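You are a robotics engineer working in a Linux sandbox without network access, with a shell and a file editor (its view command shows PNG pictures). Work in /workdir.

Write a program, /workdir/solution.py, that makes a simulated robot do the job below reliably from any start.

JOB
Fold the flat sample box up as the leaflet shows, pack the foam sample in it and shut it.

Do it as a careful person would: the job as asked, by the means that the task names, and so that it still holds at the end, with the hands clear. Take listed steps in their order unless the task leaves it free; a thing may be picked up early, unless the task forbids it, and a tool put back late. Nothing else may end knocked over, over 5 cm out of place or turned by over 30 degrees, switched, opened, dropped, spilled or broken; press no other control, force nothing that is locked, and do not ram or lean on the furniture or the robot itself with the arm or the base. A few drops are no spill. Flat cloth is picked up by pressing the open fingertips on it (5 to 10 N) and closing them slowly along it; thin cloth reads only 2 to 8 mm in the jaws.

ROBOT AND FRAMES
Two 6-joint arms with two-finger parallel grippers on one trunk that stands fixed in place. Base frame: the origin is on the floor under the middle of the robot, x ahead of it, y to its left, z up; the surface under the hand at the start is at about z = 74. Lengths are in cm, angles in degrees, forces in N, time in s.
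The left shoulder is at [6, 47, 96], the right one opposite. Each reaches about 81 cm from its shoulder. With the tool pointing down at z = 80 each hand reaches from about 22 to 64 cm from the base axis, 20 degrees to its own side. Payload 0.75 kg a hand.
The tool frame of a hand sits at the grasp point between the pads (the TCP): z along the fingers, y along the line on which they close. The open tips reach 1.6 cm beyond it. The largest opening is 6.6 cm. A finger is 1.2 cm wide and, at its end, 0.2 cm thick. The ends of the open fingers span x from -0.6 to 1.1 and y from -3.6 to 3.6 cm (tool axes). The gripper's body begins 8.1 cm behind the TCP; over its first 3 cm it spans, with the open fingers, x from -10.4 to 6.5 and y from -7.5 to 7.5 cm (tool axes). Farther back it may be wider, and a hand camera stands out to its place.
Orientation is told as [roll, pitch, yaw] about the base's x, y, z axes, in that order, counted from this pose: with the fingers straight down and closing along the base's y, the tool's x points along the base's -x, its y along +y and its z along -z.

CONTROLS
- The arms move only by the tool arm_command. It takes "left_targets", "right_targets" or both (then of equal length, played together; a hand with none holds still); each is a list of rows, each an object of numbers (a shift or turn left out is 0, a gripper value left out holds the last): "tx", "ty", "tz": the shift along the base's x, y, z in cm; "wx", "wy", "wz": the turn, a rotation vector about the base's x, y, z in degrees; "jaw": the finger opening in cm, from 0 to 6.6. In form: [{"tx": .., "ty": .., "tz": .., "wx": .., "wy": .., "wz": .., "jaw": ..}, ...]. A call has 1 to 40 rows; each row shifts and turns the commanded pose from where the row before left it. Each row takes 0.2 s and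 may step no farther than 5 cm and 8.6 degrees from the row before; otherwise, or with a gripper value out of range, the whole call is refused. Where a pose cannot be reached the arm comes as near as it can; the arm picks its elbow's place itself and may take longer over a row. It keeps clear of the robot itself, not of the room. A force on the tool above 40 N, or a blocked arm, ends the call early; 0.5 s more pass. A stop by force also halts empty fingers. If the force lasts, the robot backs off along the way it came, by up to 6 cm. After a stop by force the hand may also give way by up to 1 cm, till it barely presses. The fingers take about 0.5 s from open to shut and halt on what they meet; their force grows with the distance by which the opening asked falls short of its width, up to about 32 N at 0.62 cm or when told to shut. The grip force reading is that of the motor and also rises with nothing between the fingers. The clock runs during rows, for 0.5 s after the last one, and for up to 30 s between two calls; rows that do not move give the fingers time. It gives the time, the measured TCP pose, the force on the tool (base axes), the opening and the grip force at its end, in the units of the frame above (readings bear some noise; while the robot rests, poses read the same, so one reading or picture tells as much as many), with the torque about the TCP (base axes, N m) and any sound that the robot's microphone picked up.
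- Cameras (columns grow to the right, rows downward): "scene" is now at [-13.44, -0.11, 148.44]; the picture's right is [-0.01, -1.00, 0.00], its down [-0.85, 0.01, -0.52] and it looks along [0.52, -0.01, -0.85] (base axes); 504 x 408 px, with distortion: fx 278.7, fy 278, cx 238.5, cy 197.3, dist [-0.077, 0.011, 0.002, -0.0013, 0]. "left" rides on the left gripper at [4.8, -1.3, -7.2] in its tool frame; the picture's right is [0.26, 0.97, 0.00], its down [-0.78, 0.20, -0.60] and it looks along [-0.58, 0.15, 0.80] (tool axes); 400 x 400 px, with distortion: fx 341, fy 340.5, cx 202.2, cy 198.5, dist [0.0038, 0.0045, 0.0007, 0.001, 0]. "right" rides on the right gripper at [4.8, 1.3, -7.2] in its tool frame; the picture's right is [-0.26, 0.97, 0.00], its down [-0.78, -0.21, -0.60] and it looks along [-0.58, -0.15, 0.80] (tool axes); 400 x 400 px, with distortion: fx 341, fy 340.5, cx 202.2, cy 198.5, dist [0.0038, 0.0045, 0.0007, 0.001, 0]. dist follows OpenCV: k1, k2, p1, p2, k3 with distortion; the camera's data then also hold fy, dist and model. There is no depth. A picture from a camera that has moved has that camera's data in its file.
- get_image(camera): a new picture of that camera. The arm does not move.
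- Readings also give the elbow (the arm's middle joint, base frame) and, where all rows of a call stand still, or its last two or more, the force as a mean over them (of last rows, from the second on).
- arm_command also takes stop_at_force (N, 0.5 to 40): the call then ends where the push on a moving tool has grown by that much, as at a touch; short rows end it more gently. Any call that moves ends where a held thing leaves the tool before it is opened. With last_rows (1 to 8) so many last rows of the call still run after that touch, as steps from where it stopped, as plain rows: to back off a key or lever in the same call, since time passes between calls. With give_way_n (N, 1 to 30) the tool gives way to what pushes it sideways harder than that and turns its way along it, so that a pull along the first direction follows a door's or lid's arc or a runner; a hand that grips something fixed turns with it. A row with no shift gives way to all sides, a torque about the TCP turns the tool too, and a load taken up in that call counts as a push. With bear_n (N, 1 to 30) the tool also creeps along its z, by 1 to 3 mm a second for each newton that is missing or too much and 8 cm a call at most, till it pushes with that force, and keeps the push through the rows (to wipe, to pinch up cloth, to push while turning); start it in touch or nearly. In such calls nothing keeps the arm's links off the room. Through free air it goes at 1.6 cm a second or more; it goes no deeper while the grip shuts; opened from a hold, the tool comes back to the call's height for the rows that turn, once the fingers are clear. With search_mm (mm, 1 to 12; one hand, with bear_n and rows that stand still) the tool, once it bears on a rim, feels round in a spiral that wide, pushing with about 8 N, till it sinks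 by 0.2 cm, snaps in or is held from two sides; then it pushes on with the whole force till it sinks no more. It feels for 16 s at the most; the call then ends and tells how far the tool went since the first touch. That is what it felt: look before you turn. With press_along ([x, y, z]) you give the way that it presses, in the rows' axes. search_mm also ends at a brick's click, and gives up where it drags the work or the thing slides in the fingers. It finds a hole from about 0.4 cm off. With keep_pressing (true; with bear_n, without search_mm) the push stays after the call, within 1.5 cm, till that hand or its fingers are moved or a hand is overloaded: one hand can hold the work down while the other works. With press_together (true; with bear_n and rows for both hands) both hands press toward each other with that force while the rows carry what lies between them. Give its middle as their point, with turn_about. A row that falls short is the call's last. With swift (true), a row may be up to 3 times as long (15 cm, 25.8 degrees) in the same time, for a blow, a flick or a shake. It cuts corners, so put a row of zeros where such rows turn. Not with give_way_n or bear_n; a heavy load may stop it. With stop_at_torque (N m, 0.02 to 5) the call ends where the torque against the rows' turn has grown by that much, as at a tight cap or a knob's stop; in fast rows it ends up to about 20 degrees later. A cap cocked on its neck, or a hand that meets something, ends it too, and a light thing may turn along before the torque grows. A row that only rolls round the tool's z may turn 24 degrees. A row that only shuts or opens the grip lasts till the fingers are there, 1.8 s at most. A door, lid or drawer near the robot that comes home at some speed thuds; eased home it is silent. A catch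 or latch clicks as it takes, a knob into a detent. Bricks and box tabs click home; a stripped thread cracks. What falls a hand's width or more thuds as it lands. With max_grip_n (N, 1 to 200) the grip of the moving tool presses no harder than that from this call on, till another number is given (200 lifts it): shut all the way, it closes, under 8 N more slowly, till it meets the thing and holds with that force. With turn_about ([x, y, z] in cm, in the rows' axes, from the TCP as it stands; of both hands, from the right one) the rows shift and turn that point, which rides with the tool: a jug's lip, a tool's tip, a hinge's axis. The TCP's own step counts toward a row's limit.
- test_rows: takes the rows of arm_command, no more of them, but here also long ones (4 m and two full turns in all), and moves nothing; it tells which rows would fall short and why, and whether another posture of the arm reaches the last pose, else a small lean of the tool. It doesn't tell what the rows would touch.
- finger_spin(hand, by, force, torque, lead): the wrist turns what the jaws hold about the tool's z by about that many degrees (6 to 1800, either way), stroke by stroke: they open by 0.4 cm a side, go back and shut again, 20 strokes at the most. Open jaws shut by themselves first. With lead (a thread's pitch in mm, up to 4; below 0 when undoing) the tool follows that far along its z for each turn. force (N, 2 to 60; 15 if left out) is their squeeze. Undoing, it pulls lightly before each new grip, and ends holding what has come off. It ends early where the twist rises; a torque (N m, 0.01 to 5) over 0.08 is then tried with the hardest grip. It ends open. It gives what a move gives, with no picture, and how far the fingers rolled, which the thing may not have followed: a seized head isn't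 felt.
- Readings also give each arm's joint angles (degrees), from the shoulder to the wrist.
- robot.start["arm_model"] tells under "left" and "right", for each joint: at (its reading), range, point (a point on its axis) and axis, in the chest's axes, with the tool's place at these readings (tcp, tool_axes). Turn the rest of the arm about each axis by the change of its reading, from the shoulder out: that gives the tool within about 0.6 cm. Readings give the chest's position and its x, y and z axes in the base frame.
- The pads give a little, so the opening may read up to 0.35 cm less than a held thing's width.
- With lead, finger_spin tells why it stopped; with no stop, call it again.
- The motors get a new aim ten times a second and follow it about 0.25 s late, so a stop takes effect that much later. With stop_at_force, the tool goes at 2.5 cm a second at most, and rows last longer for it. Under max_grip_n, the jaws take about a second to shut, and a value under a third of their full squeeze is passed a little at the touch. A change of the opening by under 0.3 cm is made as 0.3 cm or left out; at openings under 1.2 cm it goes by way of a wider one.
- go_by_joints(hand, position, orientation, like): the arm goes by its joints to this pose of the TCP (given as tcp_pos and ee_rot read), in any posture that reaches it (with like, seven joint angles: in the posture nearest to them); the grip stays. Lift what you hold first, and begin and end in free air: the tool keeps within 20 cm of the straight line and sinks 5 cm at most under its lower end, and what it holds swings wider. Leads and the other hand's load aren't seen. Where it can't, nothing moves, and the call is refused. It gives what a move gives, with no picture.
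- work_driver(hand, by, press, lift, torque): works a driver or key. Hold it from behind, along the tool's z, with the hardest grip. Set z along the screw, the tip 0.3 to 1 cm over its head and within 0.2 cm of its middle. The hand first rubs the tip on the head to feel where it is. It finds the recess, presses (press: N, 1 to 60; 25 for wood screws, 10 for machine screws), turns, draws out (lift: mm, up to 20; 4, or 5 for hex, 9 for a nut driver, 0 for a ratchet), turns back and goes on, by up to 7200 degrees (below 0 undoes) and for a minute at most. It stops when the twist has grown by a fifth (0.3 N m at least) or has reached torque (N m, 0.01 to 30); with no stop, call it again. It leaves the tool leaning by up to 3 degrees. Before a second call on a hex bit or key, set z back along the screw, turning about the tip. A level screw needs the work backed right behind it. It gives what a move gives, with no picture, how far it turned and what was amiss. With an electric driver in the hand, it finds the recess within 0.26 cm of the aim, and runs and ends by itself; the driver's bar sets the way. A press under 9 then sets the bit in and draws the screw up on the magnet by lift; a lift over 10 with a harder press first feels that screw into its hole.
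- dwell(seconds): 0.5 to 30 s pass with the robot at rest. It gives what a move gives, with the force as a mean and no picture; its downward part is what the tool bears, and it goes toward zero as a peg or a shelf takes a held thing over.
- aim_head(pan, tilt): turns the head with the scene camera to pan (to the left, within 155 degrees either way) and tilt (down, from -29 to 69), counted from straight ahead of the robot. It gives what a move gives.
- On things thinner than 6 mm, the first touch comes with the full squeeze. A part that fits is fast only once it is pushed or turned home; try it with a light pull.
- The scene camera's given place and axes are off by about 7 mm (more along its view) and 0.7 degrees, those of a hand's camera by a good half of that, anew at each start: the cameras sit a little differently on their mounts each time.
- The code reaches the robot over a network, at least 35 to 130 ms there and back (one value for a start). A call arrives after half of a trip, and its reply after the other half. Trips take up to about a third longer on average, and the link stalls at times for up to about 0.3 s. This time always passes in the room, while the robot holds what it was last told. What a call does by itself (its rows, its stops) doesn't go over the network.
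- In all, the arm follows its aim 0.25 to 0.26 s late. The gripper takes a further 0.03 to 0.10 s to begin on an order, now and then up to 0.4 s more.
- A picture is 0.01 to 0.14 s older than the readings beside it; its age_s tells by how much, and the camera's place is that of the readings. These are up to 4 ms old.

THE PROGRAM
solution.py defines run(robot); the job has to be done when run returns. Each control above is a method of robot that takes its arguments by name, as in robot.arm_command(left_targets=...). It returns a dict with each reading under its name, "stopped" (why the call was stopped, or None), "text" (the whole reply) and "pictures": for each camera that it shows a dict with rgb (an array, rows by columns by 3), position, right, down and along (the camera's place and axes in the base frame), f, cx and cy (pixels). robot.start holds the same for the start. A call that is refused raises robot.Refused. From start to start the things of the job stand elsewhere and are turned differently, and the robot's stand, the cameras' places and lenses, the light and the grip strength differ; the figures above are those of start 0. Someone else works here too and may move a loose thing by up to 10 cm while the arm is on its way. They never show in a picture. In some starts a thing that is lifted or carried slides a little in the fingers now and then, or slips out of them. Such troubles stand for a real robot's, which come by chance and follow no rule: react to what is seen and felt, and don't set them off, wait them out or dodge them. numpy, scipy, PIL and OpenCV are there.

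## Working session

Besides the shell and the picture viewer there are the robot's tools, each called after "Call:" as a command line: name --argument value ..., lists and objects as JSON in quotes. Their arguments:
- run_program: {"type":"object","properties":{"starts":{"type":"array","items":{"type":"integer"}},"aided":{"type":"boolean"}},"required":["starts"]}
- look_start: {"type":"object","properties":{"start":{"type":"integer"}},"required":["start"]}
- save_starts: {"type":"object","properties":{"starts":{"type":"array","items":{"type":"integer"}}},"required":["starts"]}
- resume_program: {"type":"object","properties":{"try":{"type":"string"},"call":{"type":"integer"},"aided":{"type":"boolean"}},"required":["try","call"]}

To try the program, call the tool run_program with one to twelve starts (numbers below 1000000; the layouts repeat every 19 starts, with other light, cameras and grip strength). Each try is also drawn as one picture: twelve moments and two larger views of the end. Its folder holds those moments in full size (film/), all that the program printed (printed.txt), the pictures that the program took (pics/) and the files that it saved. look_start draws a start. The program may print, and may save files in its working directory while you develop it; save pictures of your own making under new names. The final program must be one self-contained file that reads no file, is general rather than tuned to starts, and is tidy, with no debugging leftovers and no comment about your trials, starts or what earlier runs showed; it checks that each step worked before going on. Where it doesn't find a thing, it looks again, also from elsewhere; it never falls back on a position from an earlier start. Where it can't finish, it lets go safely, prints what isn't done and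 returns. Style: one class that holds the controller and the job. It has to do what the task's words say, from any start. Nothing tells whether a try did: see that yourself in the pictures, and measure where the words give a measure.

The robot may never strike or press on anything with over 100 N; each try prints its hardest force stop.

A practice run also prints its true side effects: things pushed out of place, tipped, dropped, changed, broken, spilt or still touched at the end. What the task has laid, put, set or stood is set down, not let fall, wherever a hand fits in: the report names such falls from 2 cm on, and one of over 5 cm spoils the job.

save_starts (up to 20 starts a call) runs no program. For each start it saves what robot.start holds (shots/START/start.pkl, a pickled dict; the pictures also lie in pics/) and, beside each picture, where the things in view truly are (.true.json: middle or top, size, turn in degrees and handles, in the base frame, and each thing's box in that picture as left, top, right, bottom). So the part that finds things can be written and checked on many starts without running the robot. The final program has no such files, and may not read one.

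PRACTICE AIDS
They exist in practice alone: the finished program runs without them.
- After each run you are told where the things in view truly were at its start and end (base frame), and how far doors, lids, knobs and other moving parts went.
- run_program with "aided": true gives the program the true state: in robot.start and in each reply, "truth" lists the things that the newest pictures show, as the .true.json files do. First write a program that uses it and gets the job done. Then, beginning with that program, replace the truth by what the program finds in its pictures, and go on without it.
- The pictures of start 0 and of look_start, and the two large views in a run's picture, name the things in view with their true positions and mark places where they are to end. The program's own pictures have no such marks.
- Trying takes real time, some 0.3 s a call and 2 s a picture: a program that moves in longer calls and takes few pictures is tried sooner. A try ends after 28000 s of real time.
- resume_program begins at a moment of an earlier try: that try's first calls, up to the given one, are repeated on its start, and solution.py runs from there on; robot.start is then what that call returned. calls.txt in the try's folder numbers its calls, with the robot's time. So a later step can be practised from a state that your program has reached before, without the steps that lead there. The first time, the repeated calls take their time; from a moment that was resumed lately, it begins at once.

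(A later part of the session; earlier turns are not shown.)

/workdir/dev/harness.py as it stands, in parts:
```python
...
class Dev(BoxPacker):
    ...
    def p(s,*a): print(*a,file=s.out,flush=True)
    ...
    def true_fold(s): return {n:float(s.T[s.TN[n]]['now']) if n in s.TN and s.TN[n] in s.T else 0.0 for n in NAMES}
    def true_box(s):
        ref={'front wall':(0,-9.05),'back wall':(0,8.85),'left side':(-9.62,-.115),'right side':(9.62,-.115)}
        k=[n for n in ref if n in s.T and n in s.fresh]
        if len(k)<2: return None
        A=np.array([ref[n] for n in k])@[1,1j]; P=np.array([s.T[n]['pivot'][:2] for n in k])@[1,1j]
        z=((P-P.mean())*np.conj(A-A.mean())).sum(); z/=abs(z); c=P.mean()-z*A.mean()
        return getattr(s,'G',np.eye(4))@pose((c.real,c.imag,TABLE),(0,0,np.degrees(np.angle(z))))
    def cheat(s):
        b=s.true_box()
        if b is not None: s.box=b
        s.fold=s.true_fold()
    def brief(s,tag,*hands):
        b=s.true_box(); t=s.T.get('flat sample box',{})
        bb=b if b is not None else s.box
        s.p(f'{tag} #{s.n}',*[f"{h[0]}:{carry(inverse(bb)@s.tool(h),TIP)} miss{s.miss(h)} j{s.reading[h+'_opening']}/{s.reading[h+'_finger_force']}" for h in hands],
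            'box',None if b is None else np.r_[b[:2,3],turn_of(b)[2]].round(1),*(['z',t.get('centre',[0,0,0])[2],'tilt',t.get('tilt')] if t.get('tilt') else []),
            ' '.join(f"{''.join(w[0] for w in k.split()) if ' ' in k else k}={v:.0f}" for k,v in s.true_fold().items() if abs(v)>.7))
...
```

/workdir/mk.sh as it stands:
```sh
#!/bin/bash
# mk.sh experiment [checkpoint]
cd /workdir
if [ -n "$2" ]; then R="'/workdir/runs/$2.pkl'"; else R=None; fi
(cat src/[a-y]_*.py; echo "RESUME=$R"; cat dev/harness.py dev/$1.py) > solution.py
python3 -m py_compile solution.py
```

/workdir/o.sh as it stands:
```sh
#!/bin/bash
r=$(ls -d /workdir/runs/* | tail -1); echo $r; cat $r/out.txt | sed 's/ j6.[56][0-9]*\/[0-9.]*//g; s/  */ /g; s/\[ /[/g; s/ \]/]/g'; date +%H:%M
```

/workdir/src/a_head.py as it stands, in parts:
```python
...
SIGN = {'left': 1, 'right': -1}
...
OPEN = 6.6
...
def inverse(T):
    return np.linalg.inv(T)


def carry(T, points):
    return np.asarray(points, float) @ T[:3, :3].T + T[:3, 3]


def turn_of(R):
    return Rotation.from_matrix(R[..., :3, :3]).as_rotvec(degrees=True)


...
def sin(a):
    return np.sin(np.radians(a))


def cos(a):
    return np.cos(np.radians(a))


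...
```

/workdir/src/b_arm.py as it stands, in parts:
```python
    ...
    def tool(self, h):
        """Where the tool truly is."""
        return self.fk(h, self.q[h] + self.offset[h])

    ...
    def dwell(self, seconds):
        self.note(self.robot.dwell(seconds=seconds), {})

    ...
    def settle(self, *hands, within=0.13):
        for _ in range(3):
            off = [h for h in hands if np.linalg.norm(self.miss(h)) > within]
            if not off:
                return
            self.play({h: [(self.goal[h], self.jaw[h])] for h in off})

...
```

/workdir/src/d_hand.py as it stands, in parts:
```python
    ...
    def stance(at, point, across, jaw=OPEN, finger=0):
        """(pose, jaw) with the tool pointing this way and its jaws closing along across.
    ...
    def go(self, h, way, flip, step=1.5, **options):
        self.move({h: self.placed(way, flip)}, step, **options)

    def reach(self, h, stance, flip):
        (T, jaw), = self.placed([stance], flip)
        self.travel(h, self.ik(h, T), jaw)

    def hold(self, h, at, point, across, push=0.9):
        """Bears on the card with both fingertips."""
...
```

```bash
/workdir/o.sh
```

```text
/workdir/runs/013_start4
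hold #42 r:[-1.85 -3.02 0.46] miss[-0.18 -0.09 -0.1] box [35.6 4.2 9.4] 
flip 0 [3.38 5.39 3.15]
in #45 l:[11.72 3.07 1.27] miss[-0.86 -0.34 -0.02] box [35.6 4.3 9.6] 
 10 #46 l:[11.6 3.14 1.73] miss[-0.73 -0.48 0.25] box [35.6 4.4 9.9] fs=1
 20 #47 l:[10.52 2.86 2.31] miss[0.1 -0.05 0.39] box [35.6 4.4 9.9] 
 30 #48 l:[10.26 2.84 2.95] miss[0.04 -0.04 0.43] box [35.6 4.4 9.9] 
 45 #49 l:[9.66 2.74 3.94] miss[-0.05 0.06 0.32] box [35.6 4.4 9.9] 
in #54 l:[11.7 3.08 1.26] miss[-0.81 -0.36 -0.01] box [35.5 4.5 10.4] 
 10 #55 l:[11.65 3.11 2.03] miss[-0.77 -0.43 -0.04] box [35.5 4.5 10.4] fs=9
 20 #56 l:[10.77 2.58 2.65] miss[-0.14 0.15 0.05] box [35.4 4.5 10.7] 
 30 #57 l:[10.29 2.75 3.23] miss[0.05 0.01 0.15] box [35.4 4.5 10.7] 
 45 #58 l:[9.88 2.78 4.13] miss[-0.2 -0.06 0.13] box [35.4 4.5 10.7] 
90 #59 l:[6.62 2.8 5.18] miss[-0.18 0.15 0.07] box [35.4 4.6 10.7] 
over #60 l:[2.87 3.09 2.44] miss[0.04 -0.09 -0.1] box [35.5 4.6 10.5] 
held #62 l:[2.77 3.23 2.22] miss[0.16 -0.22 0.13] box [35.5 4.6 10.5] 
free #63 l:[8.31 3.16 7.81] miss[0.07 -0.14 0.14] box [35.5 4.6 10.5] 
dragged #65 r:[-1.43 -3.97 0.5] miss[0.7 -0.74 -0.14] box [39.4 1.1 13.7] 
off #66 box [39.7 0.7 13.7] 
hold #72 l:[2.21 0.74 0.4] miss[-0.27 0.2 -0.03] box [39.7 0.7 13.7] 
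flip 0 [-1.07 1.92 3.15]
Traceback (most recent call last):
 File "solution.py", line 742, in run
 try: main(d)
 ~~~~^^^
 File "solution.py", line 780, in main
 side(d,'right',-1,-5,18,.9,release=True)
 ~~~~^^^^^^^^^^^^^^^^^^^^^^^^^^^^^^^^^^^^
 File "solution.py", line 760, in side
 d.pressing[h]=.4; d.go(h,[S(L+.8,0),S(L-pre,0)],flip,.5); d.brief('in',h)
 ~~~~^^^^^^^^^^^^^^^^^^^^^^^^^^^^^^^^^^
 File "solution.py", line 666, in go
 self.move({h: self.placed(way, flip)}, step, **options)
 ~~~~~~~~~^^^^^^^^^^^^^^^^^^^^^^^^^^^^^^^^^^^^^^^^^^^^^^
 File "solution.py", line 274, in move
 self.play({h: self.line(h, way, step) for h, way in ways.items()}, **options)
 ~~~~~~~~~^^^^^^^^^^^^^^^^^^^^^^^^^^^^^^^^^^^^^^^^^^^^^^^^^^^^^^^^^^^^^^^^^^^^
 File "solution.py", line 243, in play
 raise Stuck(f"a move was stopped: {self.reading['stopped']}")
<run_path>.Stuck: a move was stopped: stopped in row 6 (right hand): the force on the tool passed its limit at 40 N (the readings are from after the stop); the commanded pose is now the measured one

end 75 170.8
19:02
```

```bash
cd /workdir; ls runs/013_start4/film; tail -32 runs/013_start4/texts.txt | cut -c1-330 | grep -v "^left\|chest\|head pan" | tail -26
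```

```text
00_95s.png
01_95s.png
02_101s.png
03_112s.png
04_118s.png
05_125s.png
06_133s.png
07_140s.png
08_152s.png
09_160s.png
10_169s.png
11_171s.png
right_moment: [-0.23, 0.12, 0.05]
right_opening: 6.61
right_finger_force: 0.1
right_joint angles: [61.3, 27.6, 0.0, 117.3, 4.5, 5.3, -56.0]
right_elbow: [15.18, -30.22, 119.78]
right joints allow a turn about the tool's z of: [230.0, -50.0]
75 arm_command clock: 170.8
right_tcp_pos: [28.21, -6.28, 76.9]
right_ee_rot: [-21.7, -17.9, 116.5]
right_force: [1.4, 2.5, 5.7]
right_moment: [-0.44, 0.59, 0.06]
right_opening: 6.61
right_finger_force: 0.1
right_joint angles: [60.7, 29.5, 0.0, 115.8, 12.8, 7.1, -64.7]
right_elbow: [15.79, -29.59, 119.17]
right joints allow a turn about the tool's z of: [240.0, -50.0]
stops so far: 1, the hardest at 40 N
stopped in row 6 (right hand): the force on the tool passed its limit at 40 N (the readings are from after the stop); the commanded pose is now the measured one
```

View /workdir/runs/013_start4/film.png

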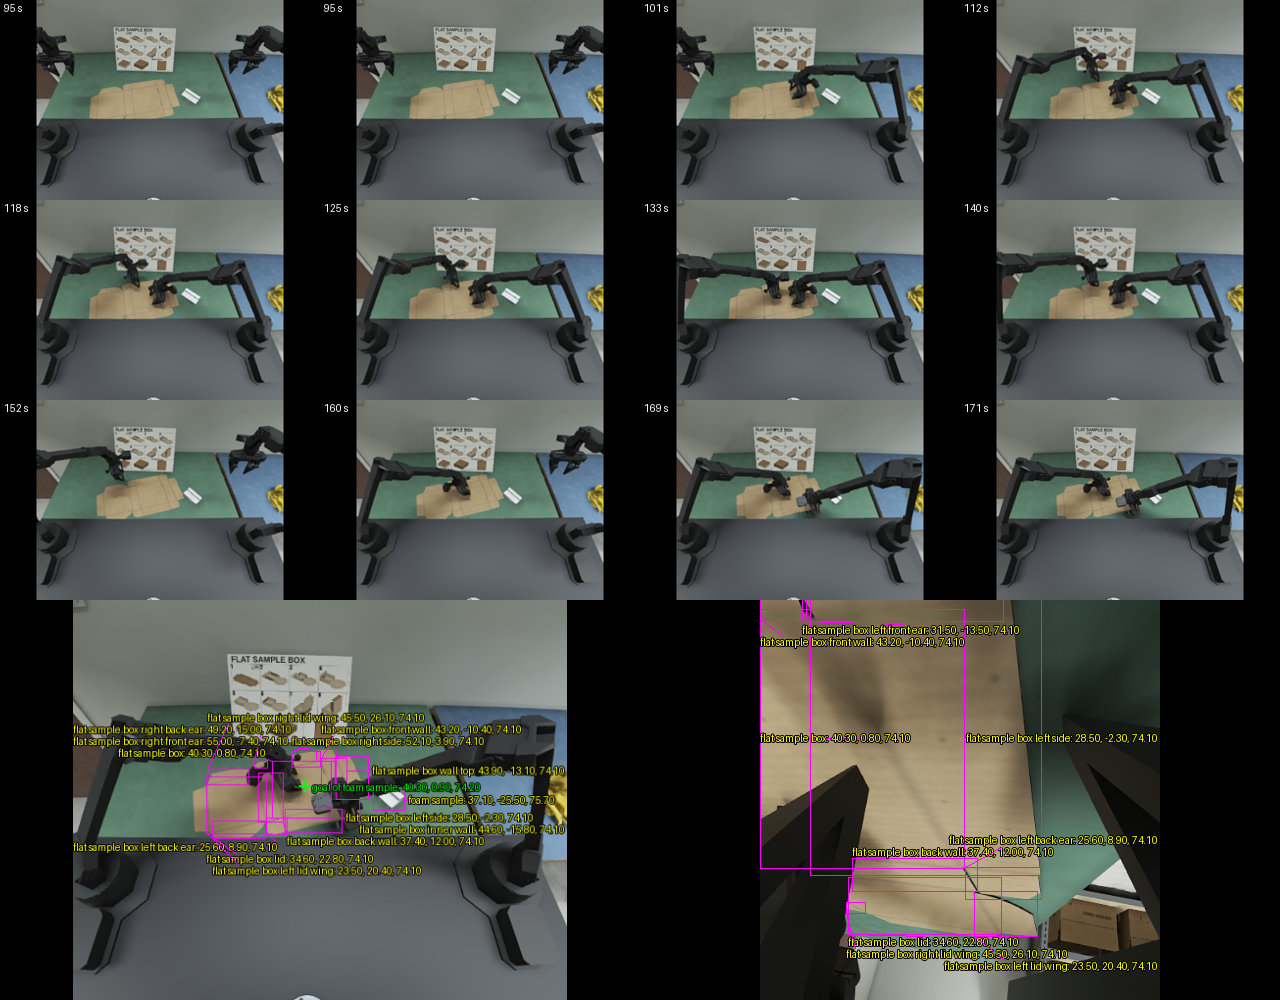

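```bash
cd /workdir; cat > dev/x3.py <<'E'
def side(d,h,s,y,chisel,pre,lean=20,press=.4,step=1.5,rise=.85):
    across=np.array([s*cos(chisel),0,-sin(chisel)]); point=np.array([-s*sin(chisel)*cos(lean),-SIGN[h]*sin(lean),-cos(chisel)*cos(lean)])
    sole=0.48*sin(lean)+0.2*max(0,sin(chisel))
    S=lambda u,z:d.stance((s*(9.62+u),y,z+sole),point,across,OPEN,1)
    L=5.16; flip=0
    def tip():
        T=inverse(d.true_box())@d.tool(h); j=d.reading[h+'_opening']
        P=carry(T,[(x,j/2,1.6) for x in (-.18,.78)]); return P[P[:,2].argmin()][::2]
    d.go(h,[S(L+1.5,2.5),S(L+.8,.8)],flip); d.settle(h); d.cheat()
    d.pressing[h]=press; d.go(h,[S(L+.8,0)],flip,.5); t0=tip(); F0=np.array(d.reading[h+'_force']); d.go(h,[S(L-pre,0)],flip,.5); t1=tip(); F=np.array(d.reading[h+'_force'])
    d.pressing[h]=0
    d.go(h,[S(L-pre,rise)],flip,step); out=[]
    for k in range(4):
        out.append(f"{tip()}{d.true_fold()['far side']:.1f}")
        if d.true_fold()['far side']<2: break
        d.dwell([.5,1,2,.5][k])
    d.p('c',chisel,'pre',pre,'lean',lean,'|',t0,t1,(F-F0).round(0),'|',*out)
    if d.true_fold()['far side']>2: d.go(h,[S(L-pre,0)],flip,.5)
    d.pressing.pop(h); d.go(h,[S(L+1.5,1.5)],flip); d.p('      left at',d.true_fold()['far side'],turn_of(d.true_box())[2].round(1))
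def main(d):
    d.G=d.box@inverse(d.true_box())
    h='left'
    d.hold('right',(-2,0),np.array([0,sin(20),-cos(20)]),(1,0,0),1.6); d.brief('hold','right')
    d.reach(h,d.stance((16,1,5),np.array([0,-.3,-.9]),(1,0,0),OPEN,1),0)
    for ch,pre,lean in ((18,.6,20),(18,.9,20),(18,1.4,20),(30,.6,20),(30,1.0,20),(30,1.4,20),(18,.9,0),(18,1.4,0),(30,.9,0),(40,1,0),(10,1.4,0),(18,2,20)):
        side(d,h,1,1,ch,pre,lean)
E
./mk.sh x3 010_start4/ck_cal
```

```text
(no output)
```

Call:
resume_program --try "010_start4" --call 36 --aided true

```text
start 4: the program ran to its end; ended at 271 s after 141 calls; force stops 0; side effects: sample box is still touched; picture: runs/014_start4/film.png
truly, at the start (base frame, cm): flat sample box middle [36.2, 4.1, 74.1], turned 10.0 degrees; foam sample middle [36.8, -24.4, 75.7], turned 47.0 degrees; flat sample box inside top [36.2, 4.3, 74.2], turned 10.0 degrees; flat sample box inner wall middle [39.2, -12.8, 74.1], turned to -0.0 degrees (shut 90.0, open 0.0); flat sample box left front ear middle [26.2, -9.5, 74.1], turned to -0.0 degrees (shut 90.0, open 0.0); flat sample box wall top middle [38.7, -10.0, 74.1], turned to -0.0 degrees (shut 90.0, open 0.0); flat sample box front wall middle [38.2, -7.3, 74.1], turned to -0.0 degrees (shut 90.0, open 0.0); flat sample box back wall middle [34.1, 15.5, 74.1], turned to -0.0 degrees (shut 90.0, open 0.0); flat sample box left back ear middle [22.2, 13.3, 74.1], turned to 0.0 degrees (shut 90.0, open 0.0); flat sample box lid middle [32.1, 26.5, 74.1], turned to 0.0 degrees (shut 90.0, open 0.0); flat sample box right back ear middle [46.1, 17.6, 74.1], turned to 0.0 degrees (shut 90.0, open 0.0); flat sample box left side middle [24.2, 2.0, 74.1], turned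 to 0.0 degrees (shut 90.0, open 0.0); flat sample box left lid wing middle [20.9, 24.9, 74.1], turned to 0.0 degrees (shut 90.0, open 0.0); flat sample box right side middle [48.2, 6.3, 74.1], turned to 0.0 degrees (shut 90.0, open 0.0); flat sample box right front ear middle [50.2, -5.2, 74.1], turned to -0.0 degrees (shut 90.0, open 0.0); flat sample box right lid wing middle [43.2, 28.9, 74.1], turned to 0.0 degrees (shut 90.0, open 0.0)
truly, at the end (base frame, cm): flat sample box middle [35.7, 4.8, 74.1], turned 13.0 degrees; foam sample middle [36.8, -24.4, 75.7], turned 47.0 degrees; flat sample box inside top [35.7, 4.9, 74.2], turned 13.0 degrees; flat sample box right side middle [47.6, 7.6, 74.2], turned to 1.2 degrees (shut 90.0, open 0.0); flat sample box left side middle [23.8, 2.0, 74.1], turned to 0.1 degrees (shut 90.0, open 0.0); flat sample box front wall middle [38.3, -6.5, 74.1], turned to 0.0 degrees (shut 90.0, open 0.0); flat sample box back wall middle [33.1, 16.1, 74.1], turned to 0.0 degrees (shut 90.0, open 0.0); flat sample box right back ear middle [45.0, 18.8, 74.2], turned to 0.0 degrees (shut 90.0, open 0.0); flat sample box wall top middle [39.0, -9.2, 74.1], turned to -0.0 degrees (shut 90.0, open 0.0); flat sample box left front ear middle [26.5, -9.3, 74.1], turned to 0.0 degrees (shut 90.0, open 0.0); flat sample box left back ear middle [21.3, 13.3, 74.1], turned to 0.1 degrees (shut 90.0, open 0.0); flat sample box inner wall middle [39.6, -12.0, 74.1], turned to -0.0 degrees (shut 90.0, open 0.0); leaflet for the sample box middle [70.5, 5.5, 87.3], turned -93.0 degrees; flat sample box lid middle [30.6, 27.0, 74.1], turned to -0.0 degrees (shut 90.0, open 0.0); flat sample box right lid wing middle [41.5, 29.9, 74.1], turned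 to 0.0 degrees (shut 90.0, open 0.0); flat sample box left lid wing middle [19.5, 24.8, 74.1], turned to 0.0 degrees (shut 90.0, open 0.0)
truly, parts that move: flat sample box inner wall turns from 90 (shut) to 0 (open) degrees: -0 at the start, -0 to -0 on the way, -0 at the end; flat sample box left front ear turns from 90 (shut) to 0 (open) degrees: -0 at the start, -0 to -0 on the way, 0 at the end; flat sample box wall top turns from 90 (shut) to 0 (open) degrees: -0 at the start, -0 to -0 on the way, -0 at the end; flat sample box front wall turns from 90 (shut) to 0 (open) degrees: -0 at the start, -0 to -0 on the way, 0 at the end; flat sample box back wall turns from 90 (shut) to 0 (open) degrees: -0 at the start, -0 to -0 on the way, 0 at the end; flat sample box left back ear turns from 90 (shut) to 0 (open) degrees: 0 at the start, 0 to 0.1 on the way, 0.1 at the end; flat sample box lid turns from 90 (shut) to 0 (open) degrees: 0 at the start, 0 to 0 on the way, -0 at the end; flat sample box right back ear turns from 90 (shut) to 0 (open) degrees: 0 at the start, 0 to 0 on the way, 0 at the end
```

```bash
/workdir/o.sh
```

```text
/workdir/runs/014_start4
hold #40 r:[-2.08 0.09 0.34] miss[0.12 -0.06 -0.01] box [35.6 4.1 9.4] 
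c 18 pre 0.6 lean 20 | [15.62 0.26] [14.89 0.18] [33. -19. -8.] | [14.05 1.1]0.6
 left at 0.6 9.4
c 18 pre 0.9 lean 20 | [15.45 0.09] [14.84 0.17] [20. -11. -12.] | [14.76 1.13]11.6 [14.74 1.12]11.9 [14.72 1.15]12.3 [14.74 1.26]12.9
 left at 0.8 9.7
c 18 pre 1.4 lean 20 | [15.49 0.11] [14.84 0.31] [20. -8. -10.] | [14.74 1.19]12.9 [14.72 1.29]13.7 [14.68 1.28]14.1 [14.66 1.36]14.8
 left at 1.2 10.4
c 30 pre 0.6 lean 20 | [15.46 0.17] [14.89 0.14] [4. 0. -2.] | [14.83 0.61]6.3 [14.81 0.68]7.0 [14.8 0.72]7.6 [14.77 0.79]8.4
 left at 1.9 10.4
c 30 pre 1.0 lean 20 | [15.42 0.15] [14.8 0.28] [23. -12. -13.] | [14.7 1.]12.1 [14.68 1.07]12.9 [14.66 1.14]13.3 [14.65 1.18]14.1
 left at 2.0 10.7
c 30 pre 1.4 lean 20 | [15.39 0.15] [14.8 0.23] [33. -13. -13.] | [14.69 0.95]11.3 [14.7 1.04]11.6 [14.72 1.04]12.0 [14.7 1.09]12.7
 left at 2.2 11.3
c 18 pre 0.9 lean 0 | [15.33 0.13] [14.79 0.09] [22. -11. -6.] | [14.81 0.15]2.6 [14.82 0.21]2.8 [14.78 0.2]3.1 [14.77 0.19]3.5
 left at 2.2 11.3
c 18 pre 1.4 lean 0 | [15.2 0.12] [14.78 0.15] [34. -19. -7.] | [14.78 0.18]3.1 [14.76 0.17]3.1 [14.76 0.18]3.2 [14.79 0.27]3.4
 left at 2.1 11.7
c 30 pre 0.9 lean 0 | [13.12 1.07] [11.91 0.34] [17. -9. -2.] | [11.85 1.74]0.3
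 left at 0.3 11.7
c 40 pre 1 lean 0 | [10.6 1.17] [9.91 1.11] [-8. 6. 1.] | [9.98 2.2]0.3
 left at 0.3 11.5
c 10 pre 1.4 lean 0 | [15.14 0.7] [14.65 1.27] [39. -22. -6.] | [14.7 1.23]13.2 [14.66 1.23]13.2 [14.64 1.25]13.3 [14.66 1.27]13.5
 left at 1.2 12.3
c 18 pre 2 lean 20 | [15.92 1.76] [13.25 1.75] [-2. 0. 1.] | [13.52 3.09]1.2
 left at 1.2 12.4
end 177 271.4
19:07
```

```bash
cd /workdir && ls . src dev runs && cat src/a_head.py
```

```text
.:
__pycache__
dev
mk.sh
o.sh
pics
runs
shots
solution.py
src
start0

dev:
ba.py
base.py
cal.py
e1.py
e2.py
e3.py
fing.py
flat.py
harness.py
kin.py
lay.py
mont.py
track.py
util.py
x1.py
x2.py
x3.py

runs:
002_start0
003_start9
004_start9
005_start4
006_start4
007_start4
008_start4
009_start13
009_start4
010_start4
011_start4
012_start4
013_start4
014_start4

src:
a_head.py
b_arm.py
c_eye.py
d_hand.py
"""Folds the flat sample box as its leaflet shows, packs the foam sample in it and shuts it.

Lengths are in cm and angles in degrees. Poses are 4 x 4 matrices. The box's frame lies on the
table under the middle of its floor, with y toward the lid and x toward the far side wall.
"""
import itertools

import cv2
import numpy as np
from scipy.ndimage import distance_transform_edt, map_coordinates
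from scipy.optimize import least_squares
from scipy.spatial.transform import Rotation

HANDS = ('left', 'right')
SIGN = {'left': 1, 'right': -1}
OTHER = {'left': 'right', 'right': 'left'}
TABLE = 74.0
OPEN = 6.6
CARD = 0.16

# The arms: play in each joint, and sag for each cm by which the hand's weight levers on it.
PLAY = np.array([0.16, 1.2, 0.4, 0.22, 0.22, 0.19])
SAG = np.array([0.0, 0.028, 0.013, 0.06, 0.017, 0.0])
# The middle of a fingertip's edge, and balls (x, y, z, radius) round the gripper's body, in tool axes.
TIP = np.array([0.3, 0.0, 1.6])
BODY = np.array([(0, -5.2, -9.6, 2.7), (0, -1.8, -9.6, 2.7), (0, 1.8, -9.6, 2.7), (0, 5.2, -9.6, 2.7),
                 (5.2, 0, -7.8, 2.2), (-7.8, 0, -11.5, 3.0), (-4, 0, -12.5, 2.5),
                 (0, 0, -13.5, 3.5), (0, 0, -17, 3.5), (0, 0, -20, 3.6)])
# The front edge and the top of the robot's own platform.
PLATFORM = (17.0, 83.5)

# The cut of the card. For each panel: its parent, a point on its crease, the direction in which
# it leads away from that crease, and its outline, all as the card lies flat.
PANELS = {
    'floor': (None, (0, 0), (0, 1), [(-9.62, -9.05), (9.62, -9.05), (9.62, 8.85), (-9.62, 8.85)]),
    'front': ('floor', (0, -9.05), (0, -1), [(-9.65, -14.3), (9.65, -14.3), (9.65, -9.05), (-9.65, -9.05)]),
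    'top': ('front', (0, -14.3), (0, -1), [(-9.38, -14.8), (9.38, -14.8), (9.38, -14.3), (-9.38, -14.3)]),
    'inner': ('top', (0, -14.8), (0, -1), [(-9.07, -19.85), (9.07, -19.85), (9.38, -14.8), (-9.38, -14.8)]),
    'back': ('floor', (0, 8.85), (0, 1), [(-9.6, 8.85), (9.6, 8.85), (9.6, 14.0), (-9.6, 14.0)]),
    'lid': ('back', (0, 14.0), (0, 1), [(-9.25, 14.0), (9.25, 14.0), (9.25, 31.15), (-9.25, 31.15)]),
    'flap': ('lid', (0, 31.15), (0, 1), [(-8.85, 31.15), (8.85, 31.15), (7.65, 35.58), (-7.65, 35.58)]),
}
for _end, _s in (('far', 1), ('near', -1)):
    for _name, _parent, _at, _way, _outline in (
            ('side', 'floor', (9.62, 0), (1, 0), [(9.62, -8.85), (14.78, -8.85), (14.78, 8.62), (9.62, 8.62)]),
            ('front ear', f'{_end} side', (12, -8.85), (0, -1),
             [(9.81, -14.9), (13.62, -14.9), (14.64, -12.88), (14.64, -8.85), (9.81, -8.85)]),
            ('back ear', f'{_end} side', (12, 8.62), (0, 1),
             [(9.81, 8.62), (14.64, 8.62), (14.64, 12.2), (13.64, 14.23), (9.81, 14.23)]),
            ('wing', 'lid', (9.25, 22), (1, 0), [(9.25, 14.42), (9.9, 14.5), (10.81, 14.95), (12.17, 16.41),
                                                 (13.74, 19.27), (13.74, 28.88), (9.25, 30.65)])):
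        PANELS[f'{_end} {_name}'] = (_parent, (_s * _at[0], _at[1]), (_s * _way[0], _way[1]),
                                     [(_s * x, y) for x, y in _outline[::_s]])
NAMES = list(PANELS)


def unit(v):
    v = np.asarray(v, float)
    return v / np.linalg.norm(v, axis=-1, keepdims=True)


def pose(at=(0, 0, 0), turn=(0, 0, 0)):
    """The pose with this place and this rotation vector."""
    T = np.eye(4)
    T[:3, :3] = cv2.Rodrigues(np.radians(np.asarray(turn, float)))[0]
    T[:3, 3] = at
    return T


def inverse(T):
    return np.linalg.inv(T)


def carry(T, points):
    return np.asarray(points, float) @ T[:3, :3].T + T[:3, 3]


def turn_of(R):
    return Rotation.from_matrix(R[..., :3, :3]).as_rotvec(degrees=True)


def spin(axis, angles):
    """Rotation matrices about the y (1) or z (2) axis."""
    c, s = np.cos(np.radians(angles)), np.sin(np.radians(angles))
    i, j = (axis + 1) % 3, (axis + 2) % 3
    R = np.zeros(np.shape(angles) + (3, 3))
    R[..., axis, axis] = 1
    R[..., i, i], R[..., j, j], R[..., i, j], R[..., j, i] = c, c, -s, s
    return R


def sin(a):
    return np.sin(np.radians(a))


def cos(a):
    return np.cos(np.radians(a))


class Stuck(Exception):
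    """A step could not be carried out."""


class BoxPacker:
    """The controller of the two arms, their eyes and the job."""

    def __init__(self, robot):
        self.robot = robot
        self.links, self.limits = {}, {}
        self.q, self.aim, self.slack, self.bias, self.goal, self.jaw = {}, {}, {}, {}, {}, {}
        # For the hands that bear on something: by how many degrees the shoulder is aimed too low.
        self.pressing = {}
        # Corrections: for each camera its turn and shift on its mount, for each arm its joints' offsets.
        self.mount = {name: np.zeros(6) for name in HANDS + ('scene',)}
        self.offset = {h: np.zeros(6) for h in HANDS}
        self.sightings, self.backdrop = [], {}
        self.box = None
        self.fold = dict.fromkeys(NAMES, 0.0)
        self.leaflet = self.foam = None
        self.reading = robot.start
        for h in HANDS:
            self.measure_arm(h, robot.start)
            self.restart_arm(h)
        self.cut_edges()
```

```bash
cd /workdir && cat src/b_arm.py
```

```text
    # ------------------------------------------------------------------ kinematics

    def measure_arm(self, h, start):
        model, joints = start['arm_model'][h], [0, 1, 3, 4, 5, 6]
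        points = np.array(model['point'])[joints]
        upper, fore, hand = np.diff([points[1], points[2], points[4], model['tcp']], axis=0)
        lean = np.degrees(np.arccos(unit(upper)[2])) - model['at'][1]
        self.links[h] = (points[1] + start['chest position'], *np.linalg.norm([upper, fore, hand], axis=1), lean)
        self.limits[h] = np.array(model['range'])[joints].T

    def chain(self, h, q):
        """The tool's poses, and the places of shoulder, elbow and wrist, at these joint angles."""
        shoulder, upper, fore, hand, lean = self.links[h]
        q, s = np.asarray(q, float), -SIGN[h]
        pan = spin(2, s * q[..., 0])
        elbow = shoulder + upper * (pan @ spin(1, q[..., 1] + lean))[..., 2]
        forearm = pan @ spin(1, q[..., 1] + q[..., 2])
        wrist = elbow + fore * forearm[..., 2]
        T = np.zeros(q.shape[:-1] + (4, 4))
        T[..., :3, :3] = forearm @ spin(2, s * q[..., 3]) @ spin(1, q[..., 4]) @ spin(2, s * q[..., 5])
        T[..., :3, 3] = wrist + hand * T[..., :3, 2]
        T[..., 3, 3] = 1
        return T, shoulder, elbow, wrist

    def fk(self, h, q):
        return self.chain(h, q)[0]

    def ik(self, h, T):
        """Joint angles for these poses, elbow up and wrist bent down; an arm too short is stretched."""
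        shoulder, upper, fore, hand, lean = self.links[h]
        T, s = np.asarray(T), -SIGN[h]
        w = T[..., :3, 3] - hand * T[..., :3, 2] - shoulder
        pan = np.degrees(np.arctan2(w[..., 1], w[..., 0]))
        bend = np.degrees(np.arccos(np.clip(((w * w).sum(-1) - upper ** 2 - fore ** 2) / (2 * upper * fore), -1, 1)))
        lift = np.degrees(np.arctan2(np.hypot(w[..., 0], w[..., 1]), w[..., 2])
                          - np.arctan2(fore * sin(bend), upper + fore * cos(bend)))
        W = np.swapaxes(spin(2, pan) @ spin(1, lift + bend), -1, -2) @ T[..., :3, :3]
        wrist = np.degrees([s * np.arctan2(W[..., 1, 2], W[..., 0, 2]), np.arccos(np.clip(W[..., 2, 2], -1, 1)),
                            s * np.arctan2(W[..., 2, 1], -W[..., 2, 0])])
        return np.stack([s * pan, lift - lean, bend + lean, *wrist], -1)

    def leeway(self, h, q):
        """How many degrees a run of joint angles keeps from the limits, a stretched arm and a straight wrist."""
        q = np.atleast_2d(q)
        low, high = self.limits[h] + self.offset[h]
        room = min((q - low).min(), (high - q).min(), q[:, 2].min() - 28, q[:, 4].min() - 12)
        return -90 if len(q) > 1 and np.abs(np.diff(q, axis=0)).max() > 120 else room

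    def tool(self, h):
        """Where the tool truly is."""
        return self.fk(h, self.q[h] + self.offset[h])

    def sag(self, h, q):
        T, shoulder, elbow, wrist = self.chain(h, q)
        across = spin(2, -SIGN[h] * q[0])[:, 1]
        forearm = unit(wrist - elbow)
        axes = [across, across, across, -SIGN[h] * forearm, unit(np.cross(forearm, T[:3, 2])), across]
        weight = carry(T, (0, 0, -11))
        levers = np.cross(axes, weight - np.array([shoulder, shoulder, elbow, wrist, wrist, wrist]))
        return -SAG * levers[:, 2]

    # ------------------------------------------------------------------ motion

    def read_joints(self, h):
        r = self.reading
        T = pose(r[f'{h}_tcp_pos'])
        T[:3, :3] = Rotation.from_euler('xyz', r[f'{h}_ee_rot'], degrees=True).as_matrix() * [-1, 1, -1]
        T[:3, :3] = np.array(r['chest axes']) @ T[:3, :3]
        T[:3, 3] = np.array(r['chest axes']) @ T[:3, 3]
        coarse = np.array(r[f'{h}_joint angles'])[[0, 1, 3, 4, 5, 6]]
        return coarse + np.clip(self.ik(h, T) - coarse, -0.05, 0.05)

    def restart_arm(self, h):
        """Takes up an arm's state from its readings alone."""
        self.q[h] = self.read_joints(h)
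        self.aim[h] = self.q[h] - self.sag(h, self.q[h])
        self.slack[h], self.bias[h] = np.zeros(6), np.zeros(6)
        self.goal[h] = self.q[h] + self.offset[h]
        self.jaw[h] = min(OPEN, max(0.0, self.reading[f'{h}_opening']))

    def rows_for(self, h, steps):
        """Rows that bring the joints through these steps in spite of their play and sag."""
        rows, at, went = [], self.q[h].copy(), np.zeros(6)
        for goal, jaw in steps:
            change = goal - self.offset[h] - at
            moves = np.abs(change) > 0.06
            went = np.where(moves, np.where(went * change > 0, went, 0) + change, went)
            at = np.where(moves, at + change, at)
            self.slack[h] = np.where(moves, PLAY * np.sign(change), self.slack[h])
            aim = at + self.slack[h] - self.sag(h, at) - self.bias[h]
            aim[1] += self.pressing.get(h, 0)
            old, new = self.fk(h, [self.aim[h], aim])
            step = np.r_[new[:3, 3] - old[:3, 3], turn_of(new[:3, :3] @ old[:3, :3].T)]
            parts = int(max(np.linalg.norm(step[:3]) / 4.95, np.linalg.norm(step[3:]) / 8.5)) + 1
            row = dict(zip(('tx', 'ty', 'tz', 'wx', 'wy', 'wz'), map(float, step / parts)))
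            if jaw != self.jaw[h]:
                row['jaw'] = float(jaw)
            rows += [row] * parts
            self.aim[h], self.goal[h], self.jaw[h] = aim, goal, jaw
        return rows, went

    def play(self, tracks, **options):
        """Plays a list of (joint angles, jaw) for each hand, and learns from where the joints end."""
        for first in range(0, max(map(len, tracks.values())), 32):
            rows, went = {}, {}
            for h, steps in tracks.items():
                if steps[first:]:
                    rows[h], went[h] = self.rows_for(h, steps[first:first + 32])
            count = max(map(len, rows.values()))
            for i in range(0, count, 40):
                targets = {f'{h}_targets': (r + [{'tx': 0.0}] * (count - len(r)))[i:i + 40] for h, r in rows.items()}
                self.note(self.robot.arm_command(**targets, **options), went if i + 40 >= count else {})
                if self.reading['stopped']:
                    for h in rows:
                        jaw = self.jaw[h]
                        self.restart_arm(h)
                        self.jaw[h] = jaw
                    raise Stuck(f"a move was stopped: {self.reading['stopped']}")

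    def note(self, reading, went):
        self.reading = reading
        for h in HANDS:
            self.q[h] = self.read_joints(h)
            if h in went or h not in self.pressing:
                behind = self.aim[h] + self.sag(h, self.q[h]) + self.bias[h] - self.q[h]
                sliding = np.abs(went.get(h, 0)) > 0.4
                self.slack[h] = np.where(sliding, self.slack[h], np.clip(behind, -PLAY, PLAY))
                if h in went and h not in self.pressing:
                    self.bias[h] = np.clip(self.bias[h] + self.slack[h] - behind, -1.2, 1.2)

    def dwell(self, seconds):
        self.note(self.robot.dwell(seconds=seconds), {})

    def line(self, h, way, step, start=None):
        """The steps along straight lines through the (pose, jaw) of this way."""
        T, jaw = start or (self.fk(h, self.goal[h]), self.jaw[h])
        poses, jaws = [], []
        for U, opening in way:
            shift, turn = U[:3, 3] - T[:3, 3], turn_of(U[:3, :3] @ T[:3, :3].T)
            count = int(max(np.linalg.norm(shift) / step, np.linalg.norm(turn) / 6)) + 1
            for f in np.arange(1, count + 1) / count:
                poses.append(pose(T[:3, 3] + f * shift, f * turn) @ pose(turn=turn_of(T)))
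                jaws.append(opening if f == 1 else jaw + f * (opening - jaw))
            T, jaw = U, opening
        return list(zip(self.ik(h, poses), jaws))

    def move(self, ways, step=1.5, **options):
        """Moves the hands along their ways, each a list of (pose, jaw)."""
        self.play({h: self.line(h, way, step) for h, way in ways.items()}, **options)

    def miss(self, h):
        """By how much the fingertips fall short of where they were sent."""
        return carry(self.fk(h, self.goal[h]), TIP) - carry(self.tool(h), TIP)

    def settle(self, *hands, within=0.13):
        for _ in range(3):
            off = [h for h in hands if np.linalg.norm(self.miss(h)) > within]
            if not off:
                return
            self.play({h: [(self.goal[h], self.jaw[h])] for h in off})

    # ------------------------------------------------------------------ keeping clear

    def balls(self, h, q, jaw):
        """Centres and radii of balls that cover the fingers (the first eight), the gripper and the arm."""
        T, shoulder, elbow, wrist = self.chain(h, np.atleast_2d(q))
        fingers = [(TIP[0], s * (jaw / 2 + 0.1 + 0.17 * d), TIP[2] - d, 0.4 + 0.26 * d)
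                   for d in (0.5, 2, 4, 6.5) for s in (1, -1)]
        local = np.r_[fingers, BODY]
        hand = local[:, :3] @ np.swapaxes(T[:, :3, :3], 1, 2) + T[:, None, :3, 3]
        arm = [wrist + f * (elbow - wrist) for f in (0.17, 0.35, 0.55, 0.78, 1)] + [(elbow + shoulder) / 2]
        return np.concatenate([hand, np.stack(arm, 1)], 1), np.r_[local[:, 3], [3.8] * len(arm)]

    def room(self, h, q, jaw=OPEN, other=None, transit=False):
        """The least gap to the furniture and the other arm; in transit also to the box and the foam."""
        centres, radii = self.balls(h, q, jaw)
        x, z = centres[..., 0], centres[..., 2]
        gaps = [np.hypot(np.maximum(x - PLATFORM[0], 0), np.maximum(z - PLATFORM[1], 0)) - radii,
                (z - TABLE - radii)[:, 0 if transit else 8:]]
        if self.leaflet is not None:
            u, v, w = carry(inverse(self.leaflet), centres).transpose(2, 0, 1)
            ahead = -u * cos(15) + w * sin(15)
            gaps.append(np.linalg.norm(np.maximum([ahead, np.abs(v) - 21, w - 27], 0), axis=0) - radii)
        if other is not False:
            theirs, sizes = self.balls(OTHER[h], self.goal[OTHER[h]] if other is None else other, OPEN)
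            gaps.append(np.linalg.norm(centres[:, :, None] - theirs[:, None], axis=-1) - radii[:, None] - sizes)
        if transit and self.box is not None:
            things = self.standing_points()
            gaps.append(np.linalg.norm(centres[:, :18, None] - things, axis=-1) - radii[:18, None])
        return min(g.min(initial=99) for g in gaps)

    def standing_points(self):
        points = self.edge_points(self.box, self.fold)[0][::2]
        points = points[points[:, 2] > TABLE + 1]
        if self.foam is not None:
            top = list(itertools.product(np.linspace(-5.5, 5.5, 6), (-2.8, 0, 2.8), [3.4]))
            points = np.r_[points, carry(self.foam, top)]
        return points

    def sweep(self, points):
        """Joint angles along straight lines in joint space, in steps that fit a row."""
        steps = []
            count = int(np.linalg.norm((b - a) * [2.2, 2.2, 1.5, 1, 1.1, 1]) / 7) + 1
            steps += list(a + (b - a) * (np.arange(1, count + 1) / count)[:, None])
        return np.array(steps)

    def home(self, h):
        """Joint angles with the hand drawn back to its own side, out of the scene camera's view of the box."""
        return self.ik(h, pose((31, SIGN[h] * 40, 104), (0, 180, 0)))

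    def route(self, h, q):
        """A way through free air to these joint angles, over the top or by way of home if need be."""
        def raised(p, by):
            T = self.fk(h, p)
            T[:3, 3] += by * unit([0, 0, 1] - T[:3, 2])
            return self.ik(h, T)

        start = self.goal[h]
        need = min(2.0, self.room(h, start, self.jaw[h], transit=True), self.room(h, q, self.jaw[h], transit=True))
        vias = [[]] + [[raised(start, by), raised(q, by)] for by in (4, 9, 16)]
        vias += [[raised(start, by), self.home(h), raised(q, by)] for by in (5, 12)]
        best = None
        for via in vias:
            steps = self.sweep([start, *via, q])
            gap = min(self.room(h, steps, self.jaw[h], transit=True),
                      self.leeway(h, via) + 8 if via else 99)
            if gap > need - 0.3:
                return steps
            if best is None or gap > best[0]:
                best = gap, steps
        if best[0] < min(0, need - 1):
            raise Stuck(f'the {h} hand finds no free way')
        return best[1]

    def travel(self, h, q, jaw=None):
        self.play({h: [(p, self.jaw[h] if jaw is None else jaw) for p in self.route(h, q)]})
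```

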